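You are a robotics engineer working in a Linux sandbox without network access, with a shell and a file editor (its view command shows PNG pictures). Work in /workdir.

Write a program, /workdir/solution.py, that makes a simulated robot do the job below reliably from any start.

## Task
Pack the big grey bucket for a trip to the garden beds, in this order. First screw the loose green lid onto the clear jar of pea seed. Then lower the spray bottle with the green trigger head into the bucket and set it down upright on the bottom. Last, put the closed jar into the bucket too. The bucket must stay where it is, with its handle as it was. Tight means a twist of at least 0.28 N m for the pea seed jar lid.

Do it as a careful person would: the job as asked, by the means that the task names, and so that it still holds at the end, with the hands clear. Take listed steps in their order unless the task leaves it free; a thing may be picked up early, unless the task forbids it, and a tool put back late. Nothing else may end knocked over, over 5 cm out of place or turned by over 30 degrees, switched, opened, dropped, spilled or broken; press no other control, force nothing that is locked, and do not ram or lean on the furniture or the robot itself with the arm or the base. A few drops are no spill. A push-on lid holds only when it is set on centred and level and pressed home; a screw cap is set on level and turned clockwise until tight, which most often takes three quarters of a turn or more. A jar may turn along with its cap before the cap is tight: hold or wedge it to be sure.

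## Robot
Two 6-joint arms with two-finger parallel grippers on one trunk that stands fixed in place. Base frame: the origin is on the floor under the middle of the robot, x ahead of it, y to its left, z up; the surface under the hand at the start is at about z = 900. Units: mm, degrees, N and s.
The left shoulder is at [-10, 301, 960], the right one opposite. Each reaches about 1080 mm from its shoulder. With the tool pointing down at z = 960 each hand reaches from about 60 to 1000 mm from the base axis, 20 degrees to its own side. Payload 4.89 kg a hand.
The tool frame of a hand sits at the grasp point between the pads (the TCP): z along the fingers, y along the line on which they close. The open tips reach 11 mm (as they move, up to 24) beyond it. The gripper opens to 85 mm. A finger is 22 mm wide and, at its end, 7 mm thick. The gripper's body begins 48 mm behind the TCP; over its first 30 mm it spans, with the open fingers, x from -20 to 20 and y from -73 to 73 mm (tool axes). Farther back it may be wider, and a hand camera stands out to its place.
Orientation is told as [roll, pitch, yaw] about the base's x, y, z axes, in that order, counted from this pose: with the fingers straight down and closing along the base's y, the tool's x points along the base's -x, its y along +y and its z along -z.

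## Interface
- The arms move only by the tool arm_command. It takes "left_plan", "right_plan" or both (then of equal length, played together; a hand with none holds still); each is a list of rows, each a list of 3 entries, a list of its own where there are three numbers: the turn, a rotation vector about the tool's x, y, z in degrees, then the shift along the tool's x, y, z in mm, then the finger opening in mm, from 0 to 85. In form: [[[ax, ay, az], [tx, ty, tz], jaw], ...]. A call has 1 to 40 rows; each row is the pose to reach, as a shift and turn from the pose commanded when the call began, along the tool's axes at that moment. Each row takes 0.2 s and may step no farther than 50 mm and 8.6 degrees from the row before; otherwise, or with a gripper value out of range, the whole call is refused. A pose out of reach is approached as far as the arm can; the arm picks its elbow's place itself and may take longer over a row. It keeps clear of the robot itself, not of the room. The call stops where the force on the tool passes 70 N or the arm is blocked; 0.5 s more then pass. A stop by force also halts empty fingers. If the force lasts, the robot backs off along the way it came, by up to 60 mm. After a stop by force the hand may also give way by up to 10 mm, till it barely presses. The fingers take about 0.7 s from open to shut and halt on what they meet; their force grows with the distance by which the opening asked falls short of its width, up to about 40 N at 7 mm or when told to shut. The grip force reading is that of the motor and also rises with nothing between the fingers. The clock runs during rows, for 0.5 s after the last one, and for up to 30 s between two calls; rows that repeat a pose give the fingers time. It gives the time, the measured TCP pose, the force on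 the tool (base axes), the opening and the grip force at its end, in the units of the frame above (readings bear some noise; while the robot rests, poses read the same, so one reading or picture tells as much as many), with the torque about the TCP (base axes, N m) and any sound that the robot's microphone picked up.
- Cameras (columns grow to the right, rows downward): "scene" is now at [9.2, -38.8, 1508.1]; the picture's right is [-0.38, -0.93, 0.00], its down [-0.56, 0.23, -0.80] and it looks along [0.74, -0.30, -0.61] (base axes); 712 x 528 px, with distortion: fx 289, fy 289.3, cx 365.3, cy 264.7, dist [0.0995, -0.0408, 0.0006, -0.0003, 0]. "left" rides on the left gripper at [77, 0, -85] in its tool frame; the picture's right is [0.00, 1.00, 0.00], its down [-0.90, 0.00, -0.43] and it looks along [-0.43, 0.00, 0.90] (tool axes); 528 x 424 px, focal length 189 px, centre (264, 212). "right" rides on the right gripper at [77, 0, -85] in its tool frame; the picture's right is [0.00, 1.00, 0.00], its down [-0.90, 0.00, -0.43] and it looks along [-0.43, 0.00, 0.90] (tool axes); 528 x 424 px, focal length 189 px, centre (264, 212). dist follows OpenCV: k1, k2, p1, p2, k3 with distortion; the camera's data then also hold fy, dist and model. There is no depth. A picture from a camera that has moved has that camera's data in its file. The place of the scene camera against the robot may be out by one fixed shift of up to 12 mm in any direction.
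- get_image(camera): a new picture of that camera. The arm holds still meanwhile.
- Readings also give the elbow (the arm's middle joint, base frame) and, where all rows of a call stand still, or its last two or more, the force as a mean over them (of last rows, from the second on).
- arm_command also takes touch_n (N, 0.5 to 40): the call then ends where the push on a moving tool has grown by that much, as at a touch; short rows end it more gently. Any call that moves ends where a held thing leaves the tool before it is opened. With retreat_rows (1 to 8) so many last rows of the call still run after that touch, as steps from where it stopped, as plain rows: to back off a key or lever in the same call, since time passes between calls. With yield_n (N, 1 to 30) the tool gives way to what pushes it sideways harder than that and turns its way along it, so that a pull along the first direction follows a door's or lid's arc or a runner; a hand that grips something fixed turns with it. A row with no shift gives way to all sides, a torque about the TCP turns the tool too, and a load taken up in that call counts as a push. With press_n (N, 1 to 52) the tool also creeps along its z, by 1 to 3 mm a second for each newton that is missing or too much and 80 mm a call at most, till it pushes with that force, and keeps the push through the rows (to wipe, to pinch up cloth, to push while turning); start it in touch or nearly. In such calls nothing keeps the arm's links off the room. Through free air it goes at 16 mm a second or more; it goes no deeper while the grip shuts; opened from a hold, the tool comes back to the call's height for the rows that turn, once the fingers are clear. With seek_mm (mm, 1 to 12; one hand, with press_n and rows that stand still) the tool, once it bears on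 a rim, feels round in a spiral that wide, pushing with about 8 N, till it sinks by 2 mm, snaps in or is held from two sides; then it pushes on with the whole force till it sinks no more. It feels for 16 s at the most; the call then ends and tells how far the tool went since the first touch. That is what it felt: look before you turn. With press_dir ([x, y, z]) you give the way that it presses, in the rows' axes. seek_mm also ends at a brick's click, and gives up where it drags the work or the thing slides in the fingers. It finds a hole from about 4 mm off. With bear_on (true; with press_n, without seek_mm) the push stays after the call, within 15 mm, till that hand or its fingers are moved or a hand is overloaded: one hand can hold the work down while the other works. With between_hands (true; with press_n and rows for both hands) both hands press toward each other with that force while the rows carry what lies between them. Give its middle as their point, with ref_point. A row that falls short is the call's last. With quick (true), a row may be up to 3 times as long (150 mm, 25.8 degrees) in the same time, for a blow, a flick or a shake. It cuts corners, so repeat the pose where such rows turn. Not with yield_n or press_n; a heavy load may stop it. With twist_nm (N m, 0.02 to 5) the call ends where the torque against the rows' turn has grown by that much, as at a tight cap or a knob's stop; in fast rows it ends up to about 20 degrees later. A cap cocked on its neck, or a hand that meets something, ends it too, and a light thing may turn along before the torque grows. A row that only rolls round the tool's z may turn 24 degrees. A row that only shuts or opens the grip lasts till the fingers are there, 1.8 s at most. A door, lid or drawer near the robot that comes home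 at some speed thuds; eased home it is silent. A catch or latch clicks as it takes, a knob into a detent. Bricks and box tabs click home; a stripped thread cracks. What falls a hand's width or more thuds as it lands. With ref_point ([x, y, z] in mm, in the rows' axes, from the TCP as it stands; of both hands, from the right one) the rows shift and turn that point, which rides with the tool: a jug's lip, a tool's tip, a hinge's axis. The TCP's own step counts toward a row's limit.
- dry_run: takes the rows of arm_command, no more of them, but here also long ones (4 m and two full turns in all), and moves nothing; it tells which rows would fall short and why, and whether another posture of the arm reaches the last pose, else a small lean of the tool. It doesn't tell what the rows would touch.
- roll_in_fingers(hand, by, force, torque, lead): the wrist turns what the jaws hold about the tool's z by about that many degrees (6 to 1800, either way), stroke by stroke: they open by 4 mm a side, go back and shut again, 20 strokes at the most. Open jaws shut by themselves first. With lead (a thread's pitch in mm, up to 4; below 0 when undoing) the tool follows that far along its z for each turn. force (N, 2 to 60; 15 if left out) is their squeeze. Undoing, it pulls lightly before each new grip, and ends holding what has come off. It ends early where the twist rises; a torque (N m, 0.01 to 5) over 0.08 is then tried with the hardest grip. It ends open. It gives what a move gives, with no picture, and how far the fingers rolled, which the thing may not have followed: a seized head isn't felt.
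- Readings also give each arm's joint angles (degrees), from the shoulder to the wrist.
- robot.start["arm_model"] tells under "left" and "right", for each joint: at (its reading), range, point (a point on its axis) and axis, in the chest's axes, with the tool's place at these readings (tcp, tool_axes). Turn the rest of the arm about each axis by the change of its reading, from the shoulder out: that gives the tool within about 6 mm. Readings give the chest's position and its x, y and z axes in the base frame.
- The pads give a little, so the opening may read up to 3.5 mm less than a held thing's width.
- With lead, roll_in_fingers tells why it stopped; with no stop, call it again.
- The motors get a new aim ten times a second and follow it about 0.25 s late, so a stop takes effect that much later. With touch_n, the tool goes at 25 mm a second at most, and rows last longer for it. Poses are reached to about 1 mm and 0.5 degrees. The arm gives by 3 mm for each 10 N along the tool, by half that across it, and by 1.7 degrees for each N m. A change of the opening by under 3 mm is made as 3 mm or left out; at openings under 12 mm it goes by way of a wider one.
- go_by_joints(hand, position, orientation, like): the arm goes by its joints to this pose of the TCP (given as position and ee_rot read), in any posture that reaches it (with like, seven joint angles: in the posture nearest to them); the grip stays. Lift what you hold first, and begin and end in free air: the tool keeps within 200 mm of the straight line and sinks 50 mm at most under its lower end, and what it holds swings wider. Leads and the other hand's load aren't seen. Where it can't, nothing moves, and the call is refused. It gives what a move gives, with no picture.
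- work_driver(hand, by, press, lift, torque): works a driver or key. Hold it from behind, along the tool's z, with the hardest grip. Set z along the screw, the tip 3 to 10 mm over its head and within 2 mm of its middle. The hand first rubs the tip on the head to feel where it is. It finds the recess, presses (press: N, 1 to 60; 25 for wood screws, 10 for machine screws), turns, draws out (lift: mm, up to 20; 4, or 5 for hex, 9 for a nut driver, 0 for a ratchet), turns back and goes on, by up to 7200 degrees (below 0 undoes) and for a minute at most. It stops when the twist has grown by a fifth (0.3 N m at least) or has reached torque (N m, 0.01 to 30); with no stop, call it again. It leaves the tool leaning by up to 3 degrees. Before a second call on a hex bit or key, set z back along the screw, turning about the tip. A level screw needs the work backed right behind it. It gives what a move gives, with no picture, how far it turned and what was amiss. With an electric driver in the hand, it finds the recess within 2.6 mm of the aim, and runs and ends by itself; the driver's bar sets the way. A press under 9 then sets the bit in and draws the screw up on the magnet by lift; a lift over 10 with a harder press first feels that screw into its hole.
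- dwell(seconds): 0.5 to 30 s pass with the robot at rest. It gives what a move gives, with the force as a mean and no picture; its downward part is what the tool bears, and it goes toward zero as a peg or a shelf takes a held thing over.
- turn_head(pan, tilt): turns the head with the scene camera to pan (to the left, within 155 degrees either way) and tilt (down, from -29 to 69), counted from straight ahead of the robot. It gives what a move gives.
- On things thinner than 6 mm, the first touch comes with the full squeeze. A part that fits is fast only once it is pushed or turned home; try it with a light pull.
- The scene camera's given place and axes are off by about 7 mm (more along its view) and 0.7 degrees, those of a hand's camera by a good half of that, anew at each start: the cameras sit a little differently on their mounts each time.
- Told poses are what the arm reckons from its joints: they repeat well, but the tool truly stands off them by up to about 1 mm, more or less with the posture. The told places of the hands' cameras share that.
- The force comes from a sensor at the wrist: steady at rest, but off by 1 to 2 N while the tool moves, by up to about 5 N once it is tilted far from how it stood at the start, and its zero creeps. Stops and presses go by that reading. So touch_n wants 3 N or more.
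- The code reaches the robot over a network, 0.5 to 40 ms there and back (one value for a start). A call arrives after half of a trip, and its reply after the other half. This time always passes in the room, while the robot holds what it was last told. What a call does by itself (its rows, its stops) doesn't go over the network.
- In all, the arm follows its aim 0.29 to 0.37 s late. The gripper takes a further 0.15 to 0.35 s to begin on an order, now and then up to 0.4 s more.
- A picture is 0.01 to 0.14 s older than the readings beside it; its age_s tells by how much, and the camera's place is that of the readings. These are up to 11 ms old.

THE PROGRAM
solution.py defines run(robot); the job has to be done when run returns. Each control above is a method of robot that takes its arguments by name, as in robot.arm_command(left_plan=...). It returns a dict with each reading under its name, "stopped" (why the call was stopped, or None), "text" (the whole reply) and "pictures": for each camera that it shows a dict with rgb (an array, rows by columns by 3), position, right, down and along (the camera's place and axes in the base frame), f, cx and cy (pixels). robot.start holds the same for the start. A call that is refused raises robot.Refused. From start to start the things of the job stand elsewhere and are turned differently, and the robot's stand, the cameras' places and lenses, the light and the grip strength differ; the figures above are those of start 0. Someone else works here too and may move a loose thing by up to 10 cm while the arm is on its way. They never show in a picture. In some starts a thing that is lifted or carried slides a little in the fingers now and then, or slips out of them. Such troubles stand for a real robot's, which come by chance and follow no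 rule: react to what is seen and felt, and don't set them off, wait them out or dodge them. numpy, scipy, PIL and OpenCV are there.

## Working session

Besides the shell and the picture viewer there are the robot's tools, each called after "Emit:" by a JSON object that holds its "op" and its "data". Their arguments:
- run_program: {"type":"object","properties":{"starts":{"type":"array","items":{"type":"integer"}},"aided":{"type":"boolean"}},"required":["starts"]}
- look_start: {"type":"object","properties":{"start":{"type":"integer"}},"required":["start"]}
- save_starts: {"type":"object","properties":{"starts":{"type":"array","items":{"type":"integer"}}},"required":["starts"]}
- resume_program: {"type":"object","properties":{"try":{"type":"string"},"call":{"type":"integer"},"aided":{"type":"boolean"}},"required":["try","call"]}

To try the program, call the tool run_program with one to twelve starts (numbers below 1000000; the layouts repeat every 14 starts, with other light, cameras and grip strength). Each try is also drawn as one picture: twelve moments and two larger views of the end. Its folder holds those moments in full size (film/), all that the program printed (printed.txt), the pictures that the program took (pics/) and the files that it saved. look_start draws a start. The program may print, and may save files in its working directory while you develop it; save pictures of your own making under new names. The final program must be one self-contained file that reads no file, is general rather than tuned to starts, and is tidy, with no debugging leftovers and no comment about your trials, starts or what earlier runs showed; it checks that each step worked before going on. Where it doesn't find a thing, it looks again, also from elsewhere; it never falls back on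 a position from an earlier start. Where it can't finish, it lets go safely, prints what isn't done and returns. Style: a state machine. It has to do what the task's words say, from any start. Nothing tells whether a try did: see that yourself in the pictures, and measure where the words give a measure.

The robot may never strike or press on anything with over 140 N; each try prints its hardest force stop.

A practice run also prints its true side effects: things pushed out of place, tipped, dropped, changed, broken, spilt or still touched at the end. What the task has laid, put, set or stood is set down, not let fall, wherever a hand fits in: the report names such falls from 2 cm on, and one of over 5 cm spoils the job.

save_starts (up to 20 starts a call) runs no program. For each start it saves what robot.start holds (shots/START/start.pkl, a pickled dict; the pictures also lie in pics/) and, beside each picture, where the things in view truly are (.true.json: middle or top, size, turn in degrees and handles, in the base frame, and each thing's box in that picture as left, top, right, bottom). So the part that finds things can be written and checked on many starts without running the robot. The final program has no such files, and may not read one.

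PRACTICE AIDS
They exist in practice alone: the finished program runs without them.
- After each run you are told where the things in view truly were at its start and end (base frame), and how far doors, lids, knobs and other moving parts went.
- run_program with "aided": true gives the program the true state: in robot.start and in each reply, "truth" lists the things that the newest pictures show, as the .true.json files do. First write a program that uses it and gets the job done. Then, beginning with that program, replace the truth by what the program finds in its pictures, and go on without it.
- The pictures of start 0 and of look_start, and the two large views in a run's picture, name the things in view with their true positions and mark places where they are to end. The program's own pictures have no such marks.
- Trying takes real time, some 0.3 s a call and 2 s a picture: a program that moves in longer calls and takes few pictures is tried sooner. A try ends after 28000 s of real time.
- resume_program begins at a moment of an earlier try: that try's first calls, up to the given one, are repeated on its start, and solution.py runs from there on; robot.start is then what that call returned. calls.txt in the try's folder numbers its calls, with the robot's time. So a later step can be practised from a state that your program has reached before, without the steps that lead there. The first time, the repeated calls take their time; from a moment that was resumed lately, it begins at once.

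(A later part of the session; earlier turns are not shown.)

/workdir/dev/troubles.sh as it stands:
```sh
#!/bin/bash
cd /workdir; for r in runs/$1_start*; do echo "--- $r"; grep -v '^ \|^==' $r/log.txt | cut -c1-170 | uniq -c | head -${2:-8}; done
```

Emit:
{"op": "run_program", "data": {"starts": [181,196,197,198,199,186,187,188], "aided": true}}

```text
start 181: the program ran to its end; ended at 468 s after 201 calls; force stops 0; side effects: none; picture: runs/038_start181/film.png
truly, at the start (base frame, mm): pea seed jar middle [484.0, 15.0, 951.0], turned 112.0 degrees; plant mister middle [604.0, -396.0, 1012.0], turned -129.0 degrees; bucket middle [778.0, 45.0, 1032.0], turned 173.0 degrees; plant mister trigger middle [624.0, -372.0, 1078.0], turned to -0.0 degrees (shut 0.0, open 20.0)
truly, at the end (base frame, mm): pea seed jar middle [758.0, -6.0, 955.0], turned -60.0 degrees; plant mister middle [771.0, 92.0, 1016.0], turned -134.0 degrees; bucket middle [778.0, 45.0, 1032.0], turned 173.0 degrees
truly, parts that move: plant mister trigger turns from 0 (shut) to 20 (open) degrees: -0 at the start, -0 to -0 on the way, -0 at the end; bucket handle turns from 93 (shut) to -93 (open) degrees: 93 at the start, 93 to 93 on the way, 93 at the end

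start 196: the program ran to its end; ended at 683 s after 365 calls; force stops 0; side effects: pea jar/cap on the floor; picture: runs/038_start196/film.png
truly, at the start (base frame, mm): pea seed jar middle [421.0, -9.0, 951.0], turned -154.0 degrees; plant mister middle [838.0, -470.0, 1012.0], turned -44.0 degrees; bucket middle [801.0, -117.0, 1032.0], turned -8.0 degrees
truly, at the end (base frame, mm): pea seed jar middle [421.0, -9.0, 951.0], turned -155.0 degrees; plant mister middle [838.0, -470.0, 1012.0], turned -44.0 degrees; bucket middle [801.0, -117.0, 1032.0], turned -8.0 degrees
truly, parts that move: bucket handle turns from 93 (shut) to -93 (open) degrees: 93 at the start, 93 to 93 on the way, 93 at the end; plant mister trigger turns from 0 (shut) to 20 (open) degrees: -0 at the start, -0 to -0 on the way, -0 at the end

start 197: the program ran to its end; ended at 699 s after 353 calls; force stops 0; side effects: none; picture: runs/038_start197/film.png
truly, at the start (base frame, mm): pea seed jar middle [413.0, -43.0, 951.0], turned -114.0 degrees; plant mister middle [567.0, -329.0, 1012.0], turned 77.0 degrees; bucket middle [834.0, 75.0, 1032.0], turned -1.0 degrees; plant mister trigger middle [560.0, -360.0, 1078.0], turned to -0.0 degrees (shut 0.0, open 20.0)
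truly, at the end (base frame, mm): pea seed jar middle [417.0, -44.0, 951.0], turned -115.0 degrees; plant mister middle [567.0, -329.0, 1012.0], turned 77.0 degrees; bucket middle [834.0, 75.0, 1032.0], turned -1.0 degrees; plant mister trigger middle [560.0, -360.0, 1078.0], turned to -0.0 degrees (shut 0.0, open 20.0)
truly, parts that move: plant mister trigger turns from 0 (shut) to 20 (open) degrees: -0 at the start, -0 to -0 on the way, -0 at the end; bucket handle turns from 93 (shut) to -93 (open) degrees: 93 at the start, 93 to 93 on the way, 93 at the end

start 198: the program ran to its end; ended at 525 s after 246 calls; force stops 0; side effects: none; picture: runs/038_start198/film.png
truly, at the start (base frame, mm): pea seed jar middle [637.0, 13.0, 951.0], turned -99.0 degrees; plant mister middle [617.0, -273.0, 1012.0], turned 100.0 degrees; bucket middle [850.0, -191.0, 1032.0], turned -90.0 degrees; plant mister trigger middle [622.0, -304.0, 1078.0], turned to -0.0 degrees (shut 0.0, open 20.0); bucket handle middle [717.0, -191.0, 1138.0], turned to 93.0 degrees (shut 93.0, open -93.0)
truly, at the end (base frame, mm): pea seed jar middle [814.0, -158.0, 955.0], turned 17.0 degrees; plant mister middle [873.0, -235.0, 1016.0], turned 164.0 degrees; bucket middle [850.0, -191.0, 1032.0], turned -90.0 degrees
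truly, parts that move: plant mister trigger turns from 0 (shut) to 20 (open) degrees: -0 at the start, -0 to -0 on the way, -0 at the end; bucket handle turns from 93 (shut) to -93 (open) degrees: 93 at the start, 93 to 93 on the way, 93 at the end

start 199: the program ran to its end; ended at 532 s after 223 calls; force stops 0; side effects: none; picture: runs/038_start199/film.png
truly, at the start (base frame, mm): pea seed jar middle [530.0, -154.0, 951.0], turned -130.0 degrees; plant mister middle [684.0, -319.0, 1012.0], turned -76.0 degrees; bucket middle [768.0, -79.0, 1032.0], turned 14.0 degrees
truly, at the end (base frame, mm): pea seed jar middle [744.0, -128.0, 955.0], turned 66.0 degrees; plant mister middle [769.0, -34.0, 1016.0], turned -144.0 degrees; bucket middle [768.0, -79.0, 1032.0], turned 14.0 degrees
truly, parts that move: plant mister trigger turns from 0 (shut) to 20 (open) degrees: -0 at the start, -0 to -0 on the way, -0 at the end; bucket handle turns from 93 (shut) to -93 (open) degrees: 93 at the start, 93 to 93 on the way, 93 at the end

start 186: the program ran to its end; ended at 426 s after 180 calls; force stops 0; side effects: none; picture: runs/038_start186/film.png
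truly, at the start (base frame, mm): pea seed jar middle [400.0, -33.0, 951.0], turned -38.0 degrees; plant mister middle [760.0, -568.0, 1012.0], turned -74.0 degrees; bucket middle [779.0, -114.0, 1032.0], turned 166.0 degrees
truly, at the end (base frame, mm): pea seed jar middle [741.0, -153.0, 955.0], turned 123.0 degrees; plant mister middle [791.0, -72.0, 1016.0], turned -160.0 degrees; bucket middle [779.0, -114.0, 1032.0], turned 166.0 degrees
truly, parts that move: plant mister trigger turns from 0 (shut) to 20 (open) degrees: -0 at the start, -0 to -0 on the way, -0 at the end; bucket handle turns from 93 (shut) to -93 (open) degrees: 93 at the start, 93 to 93 on the way, 93 at the end; wand valve turns from 0 (shut) to 90 (open) degrees: -0 at the start, -0 to -0 on the way, -0 at the end

start 187: the program ran to its end; ended at 554 s after 243 calls; force stops 0; side effects: none; picture: runs/038_start187/film.png
truly, at the start (base frame, mm): pea seed jar middle [557.0, 127.0, 951.0], turned -76.0 degrees; plant mister middle [517.0, -338.0, 1012.0], turned -111.0 degrees; bucket middle [774.0, 2.0, 1032.0], turned 0.0 degrees; plant mister trigger middle [528.0, -308.0, 1078.0], turned to -0.0 degrees (shut 0.0, open 20.0)
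truly, at the end (base frame, mm): pea seed jar middle [752.0, -49.0, 955.0], turned 150.0 degrees; plant mister middle [769.0, 47.0, 1016.0], turned -138.0 degrees; bucket middle [774.0, 2.0, 1032.0], turned 0.0 degrees
truly, parts that move: plant mister trigger turns from 0 (shut) to 20 (open) degrees: -0 at the start, -0 to -0 on the way, -0 at the end; bucket handle turns from 93 (shut) to -93 (open) degrees: 93 at the start, 93 to 93 on the way, 93 at the end

start 188: the program ran to its end; ended at 758 s after 360 calls; force stops 0; side effects: none; picture: runs/038_start188/film.png
truly, at the start (base frame, mm): pea seed jar middle [488.0, 49.0, 951.0], turned 6.0 degrees; plant mister middle [502.0, -278.0, 1012.0], turned 50.0 degrees; bucket middle [763.0, 18.0, 1032.0], turned 38.0 degrees; plant mister trigger middle [482.0, -302.0, 1078.0], turned to -0.0 degrees (shut 0.0, open 20.0)
truly, at the end (base frame, mm): pea seed jar middle [721.0, 50.0, 955.0], turned 111.0 degrees; plant mister middle [780.0, -28.0, 1016.0], turned 165.0 degrees; bucket middle [763.0, 18.0, 1032.0], turned 38.0 degrees
truly, parts that move: plant mister trigger turns from 0 (shut) to 20 (open) degrees: -0 at the start, -0 to -0 on the way, -0 at the end; bucket handle turns from 93 (shut) to -93 (open) degrees: 93 at the start, 93 to 93 on the way, 93 at the end
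```

```bash
cd /workdir; dev/troubles.sh 038 14; for r in runs/038_*; do grep "^==" $r/log.txt | awk '{printf "%s ", $2}' | cut -c1-330; echo; grep twist $r/log.txt | tail -1; grep "lid NOT" $r/log.txt | head -1; done; grep -n "INJECTED drop" -A90 runs/038_start197/log.txt | grep -v "NOT FOUND\|bottle\|bucket" | cut -c1-190 | head -60
```

```text
--- runs/038_start181
      1 INJECTED drop off centre [-3.6  3.1  0. ]
      1 seat_lid: INJECTED
      1 Done: the lid is tight, and the bottle and the jar stand in the bucket.
--- runs/038_start186
      1 screw_lid: INJECTED mid screw
      1 Done: the lid is tight, and the bottle and the jar stand in the bucket.
--- runs/038_start187
      1 INJECTED drop off centre [-5.   0.2  0. ]
      1 seat_lid: INJECTED
      1 pack_bottle: the bottle slid in the fingers as it was lifted
      1 recover: the right arm was stopped: stopped in row 5 (right hand): the held thing left the tool; the commanded pose is now the measured one
      1 Done: the lid is tight, and the bottle and the jar stand in the bucket.
--- runs/038_start188
      1 INJECTED drop off centre [-2.9 -3.   0. ]
      1 seat_lid: INJECTED
      1 survey: not to be seen: jar, lid
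      1 screw_lid: the fingers lost the lid
      1 survey: not to be seen: jar
      1 Done: the lid is tight, and the bottle and the jar stand in the bucket.
--- runs/038_start196
      1 INJECTED drop off centre [1.5 2.9 0. ]
      1 seat_lid: INJECTED
      1 survey: not to be seen: lid
      1 survey: not to be seen: jar
      1 survey: not to be seen: lid
      1 survey: not to be seen: jar
      1 survey: not to be seen: lid
      1 survey: not to be seen: jar
      1 survey: not to be seen: lid
      1 survey: not to be seen: jar
      1 survey: not to be seen: lid
      1 survey: not to be seen: jar
      1 survey: not to be seen: lid
      1 Not done: screwing the lid on, packing the bottle, packing the jar, the last check
--- runs/038_start197
      1 INJECTED drop off centre [-3.3 -5.5  0. ]
      1 seat_lid: INJECTED
      1 survey: not to be seen: lid
      1 screw_lid: the fingers lost the lid
      9 shift_jar: the jar is not in front of the hand
      1 Not done: screwing the lid on, packing the bottle, packing the jar, the last check
--- runs/038_start198
      1 INJECTED drop off centre [-3.7  2.   0. ]
      1 seat_lid: INJECTED
      1 seat_lid: the left arm was stopped: stopped in row 8 (left hand): the held thing left the tool; the commanded pose is now the measured one
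      1 Done: the lid is tight, and the bottle and the jar stand in the bucket.
--- runs/038_start199
      1 INJECTED drop off centre [-4.9  3.   0. ]
      1 seat_lid: INJECTED
      1 Done: the lid is tight, and the bottle and the jar stand in the bucket.
survey measure take_lid hold_jar seat_lid recover survey measure take_lid turn_lid_over take_lid hold_jar seat_lid screw_lid leave_jar measure pack_bottle pack_jar inspect 

   twist 262.70 0.47 991.69 True -0.79
survey measure take_lid hold_jar seat_lid screw_lid recover survey measure hold_jar reach_lid screw_lid leave_jar measure pack_bottle pack_jar inspect 

   twist 261.70 0.42 991.40 True -0.13
survey measure take_lid hold_jar seat_lid recover survey measure take_lid turn_lid_over take_lid hold_jar seat_lid screw_lid leave_jar measure pack_bottle recover recover survey measure pack_bottle pack_jar inspect 

   twist 263.00 0.48 991.63 True -0.99
survey measure take_lid hold_jar seat_lid recover survey recover survey measure hold_jar reach_lid screw_lid recover survey recover survey measure take_lid turn_lid_over take_lid hold_jar seat_lid screw_lid leave_jar measure pack_bottle pack_jar inspect 

   twist 263.60 0.44 991.08 True -0.34
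   [19] lid NOT FOUND true [482.  47. 984.  49.  23.]
survey measure take_lid hold_jar seat_lid recover survey recover survey recover survey recover survey recover survey recover survey recover survey recover survey recover survey recover survey recover survey recover survey 

   [19] lid NOT FOUND true [ 423.   -5. 1012.   39.    1.]
survey measure take_lid hold_jar seat_lid recover survey recover survey measure hold_jar reach_lid screw_lid recover survey measure shift_jar recover survey measure shift_jar recover survey measure shift_jar recover survey measure shift_jar recover survey measure shift_jar recover survey measure shift_jar recover survey measure 

   [19] lid NOT FOUND true [405. -52. 982.  33.  27.]
survey measure take_lid hold_jar seat_lid recover survey measure take_lid turn_lid_over take_lid hold_jar seat_lid recover survey measure take_lid hold_jar seat_lid screw_lid leave_jar measure pack_bottle pack_jar inspect 

   twist 259.60 0.41 991.40 True -0.40
survey measure take_lid hold_jar seat_lid recover survey measure take_lid turn_lid_over take_lid hold_jar seat_lid screw_lid leave_jar measure pack_bottle pack_jar inspect 

   twist 260.30 0.40 992.20 True 0.03
31:INJECTED drop off centre [-3.3 -5.5  0. ]
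32-seat_lid: INJECTED
33-== recover #53 t=113.7
34-== survey #66 t=147.5
38-   [20] jar [422.8 -46.4   0. ] sup 0.63 err [ 9.8 -3.4  0. ]
47-survey: not to be seen: lid
48-== recover #87 t=182.4
49-== survey #91 t=195.0
51-   [28] jar [406.4 -46.4   0. ] sup 0.76 err [-6.6 -3.4  0. ]
52-== measure #93 t=196.3
54-   [30] jar [406.5 -49.8   0. ] sup 1.00 err [-6.5 -6.8  0. ]
57-== hold_jar #101 t=210.8
58-   hold 30 35.00
59-   [33] jar [410.6 -47.  -53.6] sup 0.44 err [-2.4 -4.   0. ]
60-== reach_lid #108 t=227.1
61-   [34] jar [406.7 -50.2 -53.6] sup 0.63 err [-8.3 -5.2  0. ]
62-   #115 arm_command ['stopped in row 17 (left hand): the force on the tool changed by as much as was asked; the commanded ']
63-== screw_lid #115 t=247.9
64-screw_lid: the fingers lost the lid
65-== recover #115 t=247.9
66-== survey #126 t=279.6
68-   [35] jar [ 454.8  -22.5 -148.5] LYING sup 0.76 err [-6.1 -5.4  0. ]
69-== measure #128 t=280.6
71-   [37] jar [ 467.1  -46.  -159.1] LYING sup 0.36 err [  2.  -20.3   0. ]
74-== shift_jar #136 t=295.0
77-   [42] jar [ 469.3  -42.3 -159.3] LYING sup 0.45 err [  4.1 -16.6   0. ]
79-shift_jar: the jar is not in front of the hand
80-== recover #146 t=312.6
81-== survey #151 t=326.1
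83-   [44] jar [ 454.8  -22.5 -148.5] LYING sup 0.74 err [-6.1 -5.4  0. ]
84-== measure #153 t=327.1
87-   [47] jar [ 467.4  -44.3 -158.1] LYING sup 0.42 err [  2.6 -19.5   0. ]
90-== shift_jar #163 t=345.2
92-   [51] jar [ 453.   -15.8 -140.6] LYING sup 0.36 err [-3.8 -4.5  0. ]
94-shift_jar: the jar is not in front of the hand
95-== recover #171 t=360.4
96-== survey #176 t=373.2
98-   [53] jar [ 454.1  -21.5 -147.8] LYING sup 0.78 err [-6.5 -4.9  0. ]
99-== measure #178 t=374.2
101-   [55] jar [ 466.9  -45.1 -158.6] LYING sup 0.39 err [  2.  -19.9   0. ]
104-== shift_jar #186 t=388.5
106-   [59] jar [ 453.1  -15.8 -140.7] LYING sup 0.35 err [-3.8 -4.5  0. ]
108-shift_jar: the jar is not in front of the hand
109-== recover #194 t=403.5
110-== survey #199 t=416.4
112-   [61] jar [ 454.4  -22.  -148.1] LYING sup 0.76 err [-6.3 -5.2  0. ]
113-== measure #201 t=417.4
115-   [63] jar [ 466.9  -45.1 -158.5] LYING sup 0.41 err [  2.  -19.9   0. ]
118-== shift_jar #209 t=431.6
121-   [68] jar [ 469.5  -42.4 -159.4] LYING sup 0.47 err [  4.2 -16.5   0. ]
```

```bash
cd /workdir && ls && wc -l src/*.py && cat src/f_job.py
```

```text
dev
pics
runs
shots
solution.py
src
src_v15
src_v20
src_v23
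src_v26
src_v28
src_v31
start0
  161 src/a_head.py
  401 src/b_vision.py
  119 src/c_room.py
  153 src/d_plan.py
  154 src/e_hand.py
  550 src/f_job.py
 1538 total


# ---------------------------------------------------------------------------------------------
# The job
# ---------------------------------------------------------------------------------------------
LID_SEATED = TABLE + 94.5                                # the height of the lid's lower edge as the thread begins
SNUG_TWIST, TIGHT_TWIST = 0.15, 0.38                     # N m; the latter has a margin over the 0.28 that is asked
SPARE_SPOTS = {"lid": lattice([570, 500], [300, 380, 220], [TABLE]),              # in front of the left shoulder
               "jar": lattice([500, 450, 560], [-30, 50, -110, -190], [TABLE])}   # in reach of both hands
MOST_VISITS = 12                                         # to any one state


def turned_about(place, heading, most):
    """A standing place at a heading, and at others that are farther and farther from it."""
    return [standing(*place.p, heading + by) for by in sorted(range(-most, most + 1, 20), key=abs)]


class Job:
    """The state machine. Each state is a method that returns the next."""

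    def __init__(self, robot):
        self.robot, self.readings, self.things = robot, dict(robot.start), {}
        self.left, self.right = (Hand(robot, side, self.readings, self.things) for side in ("left", "right"))
        self.scene = Camera(robot.start["pictures"]["scene"])
        self.calibrated, self.homes = set(), {}          # homes: where each thing was picked up
        self.bucket_from_head = None
        self.capped = self.closed = False                # whether the lid sits on the jar, and whether it is tight
        self.turned = self.free_torque = 0.0             # the lid's turn since it was seated; the zero of its twist

    def other(self, hand):
        return self.left if hand is self.right else self.right

    # ----- finding the things -----
    def find(self, name, view, unturned=False):
        """Looks for a thing near its last place, or all over the table if it has none."""
        known = self.things.get(name)
        bounds, floor = region(known and known.p), TABLE + (BUCKET_FLOOR if self.packed(name) else 0.0)
        finder = {"bucket": find_bucket, "bottle": find_bottle, "lid": find_lid,
                  "jar": find_closed_jar if self.capped else find_open_jar}[name]
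        if name in ("lid", "jar") and "bottle" in self.things and not known:
            view = view.without(HEAD_SHAPE, self.things["bottle"])
        if known and (name != "bottle" or unturned or self.packed(name)):
            return finder(view, bounds, floor, known.heading)
        return finder(view, bounds, floor)

    def packed(self, name):
        return (name != "bucket" and {name, "bucket"} <= self.things.keys()
                and apart(self.things[name].p, self.things["bucket"].p) < BUCKET_FOOT_RADIUS)

    def head_view(self):
        return View(self.robot.get_image(camera="scene")["pictures"]["scene"], self.scene)

    def overviews(self):
        """Pictures of the table, first from the head and then from the raised hands."""
        for pan, tilt in ((-10, 38), (-30, 42), (15, 45)):
            self.robot.turn_head(pan=pan, tilt=tilt)
            yield self.head_view()
        for hand, ys in ((self.left, (330, 100)), (self.right, (-450, -200, 0))):
            for y in ys:
                hand.travel(*(aim((x, y, 1330.0), 0.0, 15.0) for x in (680, 620, 560, 500)))
                view = hand.look()
                if y == ys[-1]:
                    hand.park()
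                yield view
        if "bucket" in self.things:
            self.right.travel(*self.lookouts(self.right, 0.0))
            yield self.right.look()

    def lookouts(self, hand, aside):
        """Aims from which a hand's camera sees down into the bucket."""
        middle = self.things["bucket"].p
        bearing = hand.arm.bearing(middle)
        eye = middle + (BUCKET_HEIGHT + 150.0) * UP + aside * toward(bearing + 90.0)
        return [camera_at(eye, bearing + turned, lean, bearing)
                for turned, lean in ((0, 0), (60, 15), (-60, 15), (130, 20), (-130, 20), (130, 35), (-130, 35))]

    def vantages(self, hand, name, turned, farther):
        if self.packed(name):
            return self.lookouts(hand, turned)
        place = self.things[name]
        height, leans, distance = {"lid": (8, (0, 15), 200), "jar": (95, (0, 15), 200),
                                   "bottle": (HEAD_MIDDLE, (20, 35), 190),
                                   "bucket": (BUCKET_HEIGHT, (30, 45), 310)}[name]
        target, heading = place.carry(height * UP), hand.arm.bearing(place.p) + turned
        return [vantage(target, heading + aside, lean, distance + farther + more)
                for more in (0, 70, 170) for aside in (0, 25, -25) for lean in leans]

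    def locate(self, hand, name, turned=0.0, farther=0.0):
        """Measures a thing from close by with a hand's camera, following it if it was moved."""
        for aside in (0.0, 30.0, -30.0, 0.0):
            expected = self.things[name]
            hand.travel(*self.vantages(hand, name, turned + aside, farther))
            sighting = self.find(name, hand.look())
            if sighting:
                self.things[name] = sighting.place
                if apart(sighting.place.p, expected.p) < 60.0:
                    return sighting
        del self.things[name]
        self.miss(name)

    def miss(self, *names):
        """Reports things as not seen. A lid that left the hand may have come down on the jar, or fallen off it."""
        if {"jar", "lid"} & set(names) and "lid" in self.homes and "bottle" not in self.homes:
            self.capped, self.closed = not self.capped, False
        raise Trouble("not to be seen: " + ", ".join(names))

    def locate_from_side(self, hand, name):
        """Measures a thing while looking across its heading, as nearly as the arm easily can."""
        place = self.things[name]
        across = wrap(2.0 * (place.heading + 90.0 - hand.arm.bearing(place.p))) / 2.0
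        return self.locate(hand, name, np.clip(across, -55.0, 55.0))

    def confirm(self, name, view):
        """Has a last look at a thing that a hand is about to touch, and gives its place."""
        sighting, expected = self.find(name, view, unturned=True), self.things[name]
        if not sighting:
            raise Trouble(f"the {name} is not in front of the hand")
        self.things[name] = sighting.place
        if apart(sighting.place.p, expected.p) > 12.0 or abs(wrap(sighting.place.heading - expected.heading)) > 10.0:
            raise Trouble(f"the {name} is not where it was")
        return sighting.place

    def check_bucket(self):
        """Makes sure that the head does not see the bucket elsewhere than when it was measured."""
        before, now = self.bucket_from_head, self.find("bucket", self.head_view())
        if before and now and apart(now.place.p, before.place.p) > 15.0:
            raise Trouble("the bucket is not where it was")

    def calibrate_camera(self, hand):
        """Sees the standing jar from several sides and distances to learn how the hand's camera sits."""
        place = calibrate(hand.camera, [self.locate(hand, "jar", turned, farther)
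                                        for turned, farther in ((0, 60), (100, -40), (0, -40), (-100, 20))])
        if not place:
            raise Trouble("the jar did not keep its place")
        self.things["jar"] = place
        self.calibrated.add(hand)

    # ----- handling -----
    def choose_grip(self, hand, load, places):
        """Of places that are all the same for a round thing, adopts the first with room to grip it. Tells that room."""
        self.things[load.name] = max(places, key=lambda place: hand.room_to_take(load, place))
        return hand.room_to_take(load, self.things[load.name])

    def face_jar(self, hand):
        """Chooses how a hand is to come down on the jar, and tells whether it can."""
        jar = self.things["jar"]
        return jar.tilt < 45.0 and self.choose_grip(hand, JAR, turned_about(jar, hand.arm.bearing(jar.p), 100)) > 12.0

    def take(self, hand, load):
        """Grips a standing thing and lifts it clear of the table."""
        name = load.name
        hand.travel(short_of(self.things[name].then(load.grip), STAND_OFF))
        hand.set_fingers(load.approach)
        tool = self.confirm(name, hand.look()).then(load.grip)
        hand.move(short_of(tool, 0.7 * STAND_OFF), short_of(tool, 0.0), step=5.0, touch_n=8.0)
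        hand.set_fingers(0.0)
        NOTE("grip", hand.gap, hand.reading("wrist_force"), hand.reading("wrist_torque"))
        if abs(hand.gap - load.width) > 4.0:
            raise Trouble(f"the fingers missed the {name}")
        hand.load, self.homes[name] = load, self.things[name]
        hand.go([raised(hand.aim, 25.0)], 8.0)
        if self.check_load(hand) > 10.0:
            raise Trouble(f"the {name} slid in the fingers as it was lifted")

    @staticmethod
    def holds(hand):
        return hand.load.name is not None and abs(hand.gap - hand.load.width) < 6.0

    def check_load(self, hand, view=None):
        """Makes sure that a hand still has its load and notes how it sits in the fingers.

        Tells how far the load slid: infinitely far if it cannot be made out.
        """
        load, view = hand.load, view or hand.look()
        if not self.holds(hand):
            raise Trouble(f"the {load.name} slipped out of the fingers")
        if load.shape is None:
            return 0.0
        sighting = find_in_hand(view, hand.tool, load.grip, load.shape,
                                BETWEEN_PADS_AND_TIPPING if load.name == "lid" else BETWEEN_PADS)
        NOTE("in hand", load.name, hand, sighting)
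        if not sighting:
            return math.inf
        hand.load = load.by(sighting.place)
        return np.linalg.norm(sighting.place.p - load.grip.p)

    def set_down(self, hand, path):
        """Lowers the load along a path until the surface at its end bears it, lets go and withdraws."""
        name, floor = hand.load.name, path[-1]
        hand.move(*(step for step in path if step[2] > floor[2] + 35.0), raised(floor, 30.0), step=5.0, touch_n=10.0)
        self.check_load(hand)
        touched = hand.follow([floor, raised(floor, -15.0)], step=2.0, touch_n=4.0)
        NOTE("touch", touched, hand.aim, hand.reading("wrist_force"))
        if not touched:
            raise Trouble(f"the {name} did not come to stand")
        self.things[name] = place_of(np.r_[hand.aim[:2], floor[2:5], hand.aim[5]])
        hand.set_fingers(hand.load.release)
        hand.load = NO_LOAD
        hand.withdraw()

    def put(self, hand, *spots):
        """Carries the load to the first of some aims on the table that it can get to, and leaves it there."""
        hand.travel(*(raised(spot, STAND_OFF) for spot in spots))
        spot = min(spots, key=lambda s: apart(s, hand.aim) + abs(wrap(s[5] - hand.aim[5])))
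        self.check_load(hand)
        self.set_down(hand, [spot])

    def put_aside(self, hand, tilt, headings, next_load=None):
        """Puts the load down, tilted from upright, in a spare spot that also has room for the next grip on it."""
        def cramp(spot):
            later = hand.room_to_take(next_load, place_of(spot)) if next_load else ROOMY
            return -min(later, hand.room([raised(spot, 10.0), raised(spot, STAND_OFF)]).min())

        name, spheres = hand.load.name, BODIES[hand.load.name].balls
        lowest = np.min(place_of(aim(np.zeros(3), 0.0, tilt)).carry(spheres[:, :3])[:, 2] - spheres[:, 3])
        spots = [aim(p - lowest * UP, heading, tilt) for p in SPARE_SPOTS[name] for heading in headings]
        self.put(hand, *sorted(spots, key=cramp)[:10])

    def stow(self, hand, plan):
        """Carries the load over the rim, planning anew if it slides, and stands it in the bucket."""
        legs = hand.legs_to(plan.path[0])
        while legs:
            hand.go(legs.pop(0))
            slide = self.check_load(hand)
            if slide > 5.0:
                plan = plan_lowering(hand.arm, hand.load, self.things, plan.path[0][5])
                NOTE("replan", plan.room, plan.path[0])
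                if plan.room < TIGHT or math.isinf(slide):
                    raise Trouble(f"the {hand.load.name} has slid too far in the fingers")
                legs = hand.legs_to(plan.path[0])
        name = hand.load.name
        self.check_bucket()
        self.set_down(hand, plan.path)
        hand.set_fingers(85.0)
        sighting = self.find(name, hand.look()) or self.locate(hand, name)
        self.things[name] = sighting.place
        if not self.packed(name):
            raise Trouble(f"the {name} does not stand in the bucket")

    def free(self, hand):
        """Puts back what a hand holds and takes the hand out of the way."""
        if self.holds(hand) and not (hand.load.name == "lid" and self.capped):
            hand.withdraw()
            self.put(hand, aim_of(self.homes[hand.load.name]))
        elif hand.opening < 85.0:
            hand.set_fingers(hand.load.release)
        hand.load = NO_LOAD
        hand.withdraw()
        higher = [raised(hand.aim, by) for by in (200.0, 150.0, 100.0, 50.0, 0.0)]
        if hand.aim[2] < TABLE + BUCKET_HEIGHT and hand.room(higher).max() > TIGHT:
            hand.travel(*higher)
        hand.set_fingers(85.0)
        hand.park()

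    def lay_lid(self, tilt):
        """Takes the lid with leaning fingers and puts it down in a clear spot, tilted from lying level."""
        hand, lid, load = self.left, self.things["lid"], LID.by(corner_grip(45.0))
        places = turned_about(lid, 0.0, 180)
        if lid.tilt > 45.0:
            places = [lid, on_side(lid.carry(LID_HEIGHT * UP), 0.0, lid.heading + 180.0)]
        if self.choose_grip(hand, load, places) < TIGHT:
            raise Trouble("there is no room to take the lid")
        self.take(hand, load)
        self.put_aside(hand, tilt, range(90, 271, 15))

    def twist(self):
        """The torque with which the lid resists a clockwise turn, in N m."""
        hand = self.left
        lever = (hand.tool.p - hand.aim[:3]) / 1000.0
        return (hand.reading("wrist_torque") + np.cross(lever, hand.reading("wrist_force")))[2] - self.free_torque

    def stroke(self):
        """The headings between which the left hand can turn the lid clockwise without meeting anything."""
        hand = self.left
        above = aim(at_height(self.things["jar"].p, LID_SEATED), hand.aim[5])
        wrist = hand.arm.solve(place_of(above).then(hand.load.grip), False)[0][6]
        headings = above[5] - wrist + np.arange(165.0, -166.0, -5.0)
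        tools = place_of(aim(above[:3], headings[:, None])).then(hand.load.grip)
        clear = hand.arm.room(tools, other_than(self.things, "jar", "lid"), hand.gap)[:, 0] > 12.0
        runs = [list(run) for free, run in itertools.groupby(range(len(clear)), clear.__getitem__) if free]
        longest = max(runs, key=len, default=[])
        if len(longest) < 6:
            raise Trouble("there is no room to turn the lid")
        return headings[longest[0]], headings[longest[-1]]

    def regrip_lid(self, back):
        """Lets go of the seated lid and grips it afresh, squarely and so far anticlockwise."""
        hand, lid = self.left, self.left.aim
        hand.set_fingers(LID.release)
        hand.load = LID
        hand.go([lid, lid + (0, 0, 0, 0, 0, back)])
        hand.set_fingers(0.0)

    def pull_lid(self):
        """Tries the gripped lid with a light pull. If the thread does not hold it, it comes off the jar."""
        hand = self.left
        self.capped = bool(hand.follow([raised(hand.aim, 30.0)], step=2.0, touch_n=8.0))
        hand.trail = []

    # ----- states -----
    def survey(self):
        self.left.park()
        self.right.park()
        missing = [name for name in ("bucket", "bottle", "jar", "lid")[:3 if self.capped else 4]
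                   if name not in self.things]
        for view in self.overviews() if missing else ():
            for name in list(missing):
                sighting = self.find(name, view)
                if sighting:
                    self.things[name] = sighting.place
                    missing.remove(name)
            if not missing:
                break
        if missing:
            self.miss(*missing)
        return self.measure

    def measure(self):
        hand = self.right
        self.bucket_from_head = self.find("bucket", self.head_view())
        if hand not in self.calibrated:
            self.calibrate_camera(hand)
        elif not self.packed("jar"):
            self.locate(hand, "jar")
        self.locate(hand, "bucket")
        if not self.packed("bottle"):
            self.locate(hand, "bottle")
        if not self.closed:
            hand.park()
            if self.left not in self.calibrated:
                self.calibrate_camera(self.left)
            if not self.face_jar(self.left):
                return self.shift_jar
            return self.hold_jar if self.capped else self.take_lid
        if not self.packed("bottle"):
            return self.pack_bottle
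        return self.inspect if self.packed("jar") else self.pack_jar

    def shift_jar(self):
        """Leaning fingers stand the jar in a spare spot. A fallen jar that leaves no room for that is laid there."""
        jar = self.things["jar"]
        fallen = jar.tilt > 45.0
        if fallen:
            grips = [(45, 0, 0)] + [(lean, camera, heading) for heading in (0, 20, -20)
                                    for lean, camera in ((90, 0), (90, 180), (65, 0), (115, 180))]
        else:
            grips = [(45, 180, heading) for heading in range(0, 360, 20)]
        ways = [(hand, GLASS.by(glass_grip(*grip)), grip[0]) for grip in grips for hand in (self.right, self.left)]
        hand, load, lean = max(ways, key=lambda way: min(way[0].room_to_take(way[1], jar), ROOMY / 2))
        self.other(hand).park()
        jar = (self.locate_from_side if fallen else self.locate)(hand, "jar").place
        if (jar.tilt > 45.0) != fallen or hand.room_to_take(load, jar) < TIGHT:
            raise Trouble("the jar cannot be taken as it is")
        self.take(hand, load)
        tilt, next_load = (0.0, JAR) if lean == 45 else (-90.0, GLASS)
        self.put_aside(hand, tilt, jar.heading + np.array([0, 20, -20, 40, -40, 60, -60]), next_load)
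        self.free(hand)
        return self.measure

    def take_lid(self):
        hand = self.left
        sighting = self.locate(hand, "lid")
        lid, jar = sighting.place, self.things["jar"]
        if lid.tilt < 45.0 and is_hollow(sighting):
            return self.turn_lid_over
        hands_meet = apart(lid.p, jar.p) < 110.0 or lid.p[1] < jar.p[1]
        if hands_meet or lid.tilt > 45.0 or self.choose_grip(hand, LID, turned_about(lid, 0.0, 80)) < 10.0:
            return self.shift_lid
        self.take(hand, LID)
        return self.hold_jar

    def turn_lid_over(self):
        self.lay_lid(-124.0)                             # on its edge and past its balance, it settles top up
        return self.take_lid

    def shift_lid(self):
        self.lay_lid(0.0)
        return self.take_lid

    def hold_jar(self):
        hand, others = self.right, other_than(self.things, "jar", "lid")

        def approach(heading):
            return np.array([aim(at_height(self.things["jar"].p - back * toward(heading), TABLE + up),
                                 heading + 180.0, LEVEL_LEAN, heading) for back, up in ((100, 150), (70, 59), (0, 59))])

        def room(heading):
            path = raised(between(approach(heading), (3, 3)), 10.0)
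            return min(room_along(hand.arm, path, NO_LOAD, others, 85.0, True).min(), 35.0)

        heading = max((30, 40, 20, 50, 10, 60, 0, 70, 80), key=room)
        NOTE("hold", heading, room(heading))
        if room(heading) < TIGHT:
            raise Trouble("there is no room to hold the jar")
        if not hand.flipped:
            hand.change_posture(WRIST_TURNED, True)
        hand.travel(approach(heading)[0])
        self.confirm("jar", hand.look())
        hand.move(approach(heading)[1], step=20.0)
        hand.move(approach(heading)[2], step=5.0, touch_n=6.0)
        hand.set_fingers(0.0)
        if abs(hand.gap - 2.0 * JAR_RADIUS) > 4.0:
            raise Trouble("the fingers missed the jar")
        return self.reach_lid if self.capped else self.seat_lid

    def seat_lid(self):
        hand = self.left
        self.check_load(hand)
        heading = self.stroke()[0]
        hand.travel(aim(at_height(self.things["jar"].p, LID_SEATED + 55.0), heading))
        view = hand.look()
        self.check_load(hand, view)
        seat = aim(at_height(self.confirm("jar", view).p, LID_SEATED), heading)
        hand.move(raised(seat, 22.0), step=10.0)
        self.check_load(hand)
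        hand.move(raised(seat, 18.0), step=10.0)
        self.free_torque += self.twist()
        touched = hand.follow([raised(seat, -10.0)], step=2.0, touch_n=4.0)
        NOTE("seat", touched, hand.aim, hand.reading("wrist_force"))
        if touched and hand.aim[2] > LID_SEATED + 4.0:
            hand.keep_still(press_n=8.0, press_dir=(-UP @ hand.tool.R).tolist(), seek_mm=5.0)
            NOTE("seek", hand.aim, hand.reading("wrist_force"))
        if not (touched and self.holds(hand)) or hand.aim[2] > LID_SEATED + 4.0:
            raise Trouble("the lid did not go over the jar's neck")
        self.capped, self.turned = True, 0.0
        del self.things["lid"]
        if np.linalg.norm(hand.load.grip.p - LID.grip.p) > 3.0:
            self.regrip_lid(0.0)
        return self.screw_lid

    def reach_lid(self):
        hand = self.left
        hand.load = LID
        heading = self.stroke()[0]
        hand.travel(aim(at_height(self.things["jar"].p, LID_SEATED + STAND_OFF), heading))
        seat = aim(at_height(self.confirm("jar", hand.look()).p, LID_SEATED - 2.0), heading)
        hand.set_fingers(LID.approach)
        hand.move(raised(seat, 30.0), seat, step=5.0, touch_n=6.0)
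        self.free_torque += self.twist()
        hand.set_fingers(0.0)
        self.pull_lid()
        if not self.capped:
            raise Trouble("the lid lay loose on the jar")
        return self.screw_lid

    def screw_lid(self):
        hand = self.left
        first, last = self.stroke()
        used, snug = 0.0, False
        for _ in range(60):
            if not self.holds(hand):
                raise Trouble("the fingers lost the lid")
            if self.twist() > TIGHT_TWIST or self.turned > 900.0:
                break
            if used > first - last - 10.0:
                self.regrip_lid(used)
                used = 0.0
            before, tool = hand.aim, hand.tool
            axis = -UP @ tool.R
            if snug:
                angles, options = [2.0, 4.0, 4.0, 4.0], {}
            else:
                angles = np.arange(5.0, min(first - last - used, 91.0), 5.0)
                options = {"press_n": 6.0, "press_dir": axis.tolist(), "twist_nm": SNUG_TWIST}
            stopped = hand.command(np.outer(angles, axis), np.zeros((len(angles), 3)),
                                   ref_point=tool.local(before[:3]).tolist(), **options)
            step = wrap(before[5] - hand.aim[5])
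            self.turned, used, snug = self.turned + step, used + step, bool(stopped) or abs(self.twist()) > SNUG_TWIST
            hand.trail = []
            NOTE("twist", self.turned, self.twist(), hand.aim[2], snug, self.right.reading("wrist_torque")[2])
        self.closed = self.twist() > TIGHT_TWIST and self.turned > 180.0
        if self.closed:
            return self.leave_jar
        hand.go([hand.aim, hand.aim + (0, 0, 0, 0, 0, used)])
        self.turned -= used
        self.pull_lid()
        raise Trouble("the lid's thread did not take")

    def leave_jar(self):
        self.free(self.left)
        self.free(self.right)
        return self.measure

    def pack_bottle(self):
        hand = self.right
        self.locate_from_side(hand, "bottle")
        plan = max((plan_head_grip(hand.arm, self.things, side, camera) for side in (0, 180) for camera in (0, 180)),
                   key=lambda p: p.room)
        NOTE("plan", plan.room, plan.path[0], short_of(plan.load.grip, 0.0))
        if plan.room < 0.0:
            raise Trouble("there is no way into the bucket for the bottle")
        self.take(hand, plan.load)
        self.stow(hand, plan)
        return self.pack_jar

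    def pack_jar(self):
        plans = {hand: plan_lowering(hand.arm, JAR, self.things) for hand in (self.right, self.left)}
        hand = self.right if plans[self.right].room > plans[self.left].room - 2.0 else self.left
        NOTE("plan", hand.side, plans[hand].room, plans[hand].path[0])
        if plans[hand].room < TIGHT:
            raise Trouble("there is no room for the jar beside the bottle")
        self.other(hand).park()
        self.locate(hand, "jar")
        if not self.face_jar(hand):
            return self.shift_jar
        self.take(hand, JAR)
        self.stow(hand, plans[hand])
        return self.inspect

    def inspect(self):
        self.left.park()
        self.locate(self.right, "bottle")
        if not (self.packed("bottle") and self.packed("jar")):
            raise Trouble("bottle and jar do not both stand in the bucket")
        self.right.park()
        print("Done: the lid is tight, and the bottle and the jar stand in the bucket.")
        return None

    def recover(self):
        self.free(self.left)
        self.free(self.right)
        for name in [name for name in self.things if name != "bucket" and not self.packed(name)]:
            del self.things[name]
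        return self.survey

    def give_up(self):
        for hand in (self.left, self.right):
            try:
                self.free(hand)
            except Exception as trouble:
                print(f"give_up: {trouble}")
        steps = {"screwing the lid on": self.closed, "packing the bottle": self.packed("bottle"),
                 "packing the jar": self.packed("jar"), "the last check": False}
        print("Not done: " + ", ".join(step for step, done in steps.items() if not done))
        return None

    def run(self):
        state, visits = self.survey, Counter()
        while state:
            NOTE("state", state.__name__, self)
            visits[state] += 1
            try:
                state = state() if visits[state] <= MOST_VISITS else self.give_up()
            except Exception as trouble:                 # a refused call or a failed fit is a setback like any other
                print(f"{state.__name__}: {trouble}")
                state = self.recover


def run(robot):
    Job(robot).run()
```

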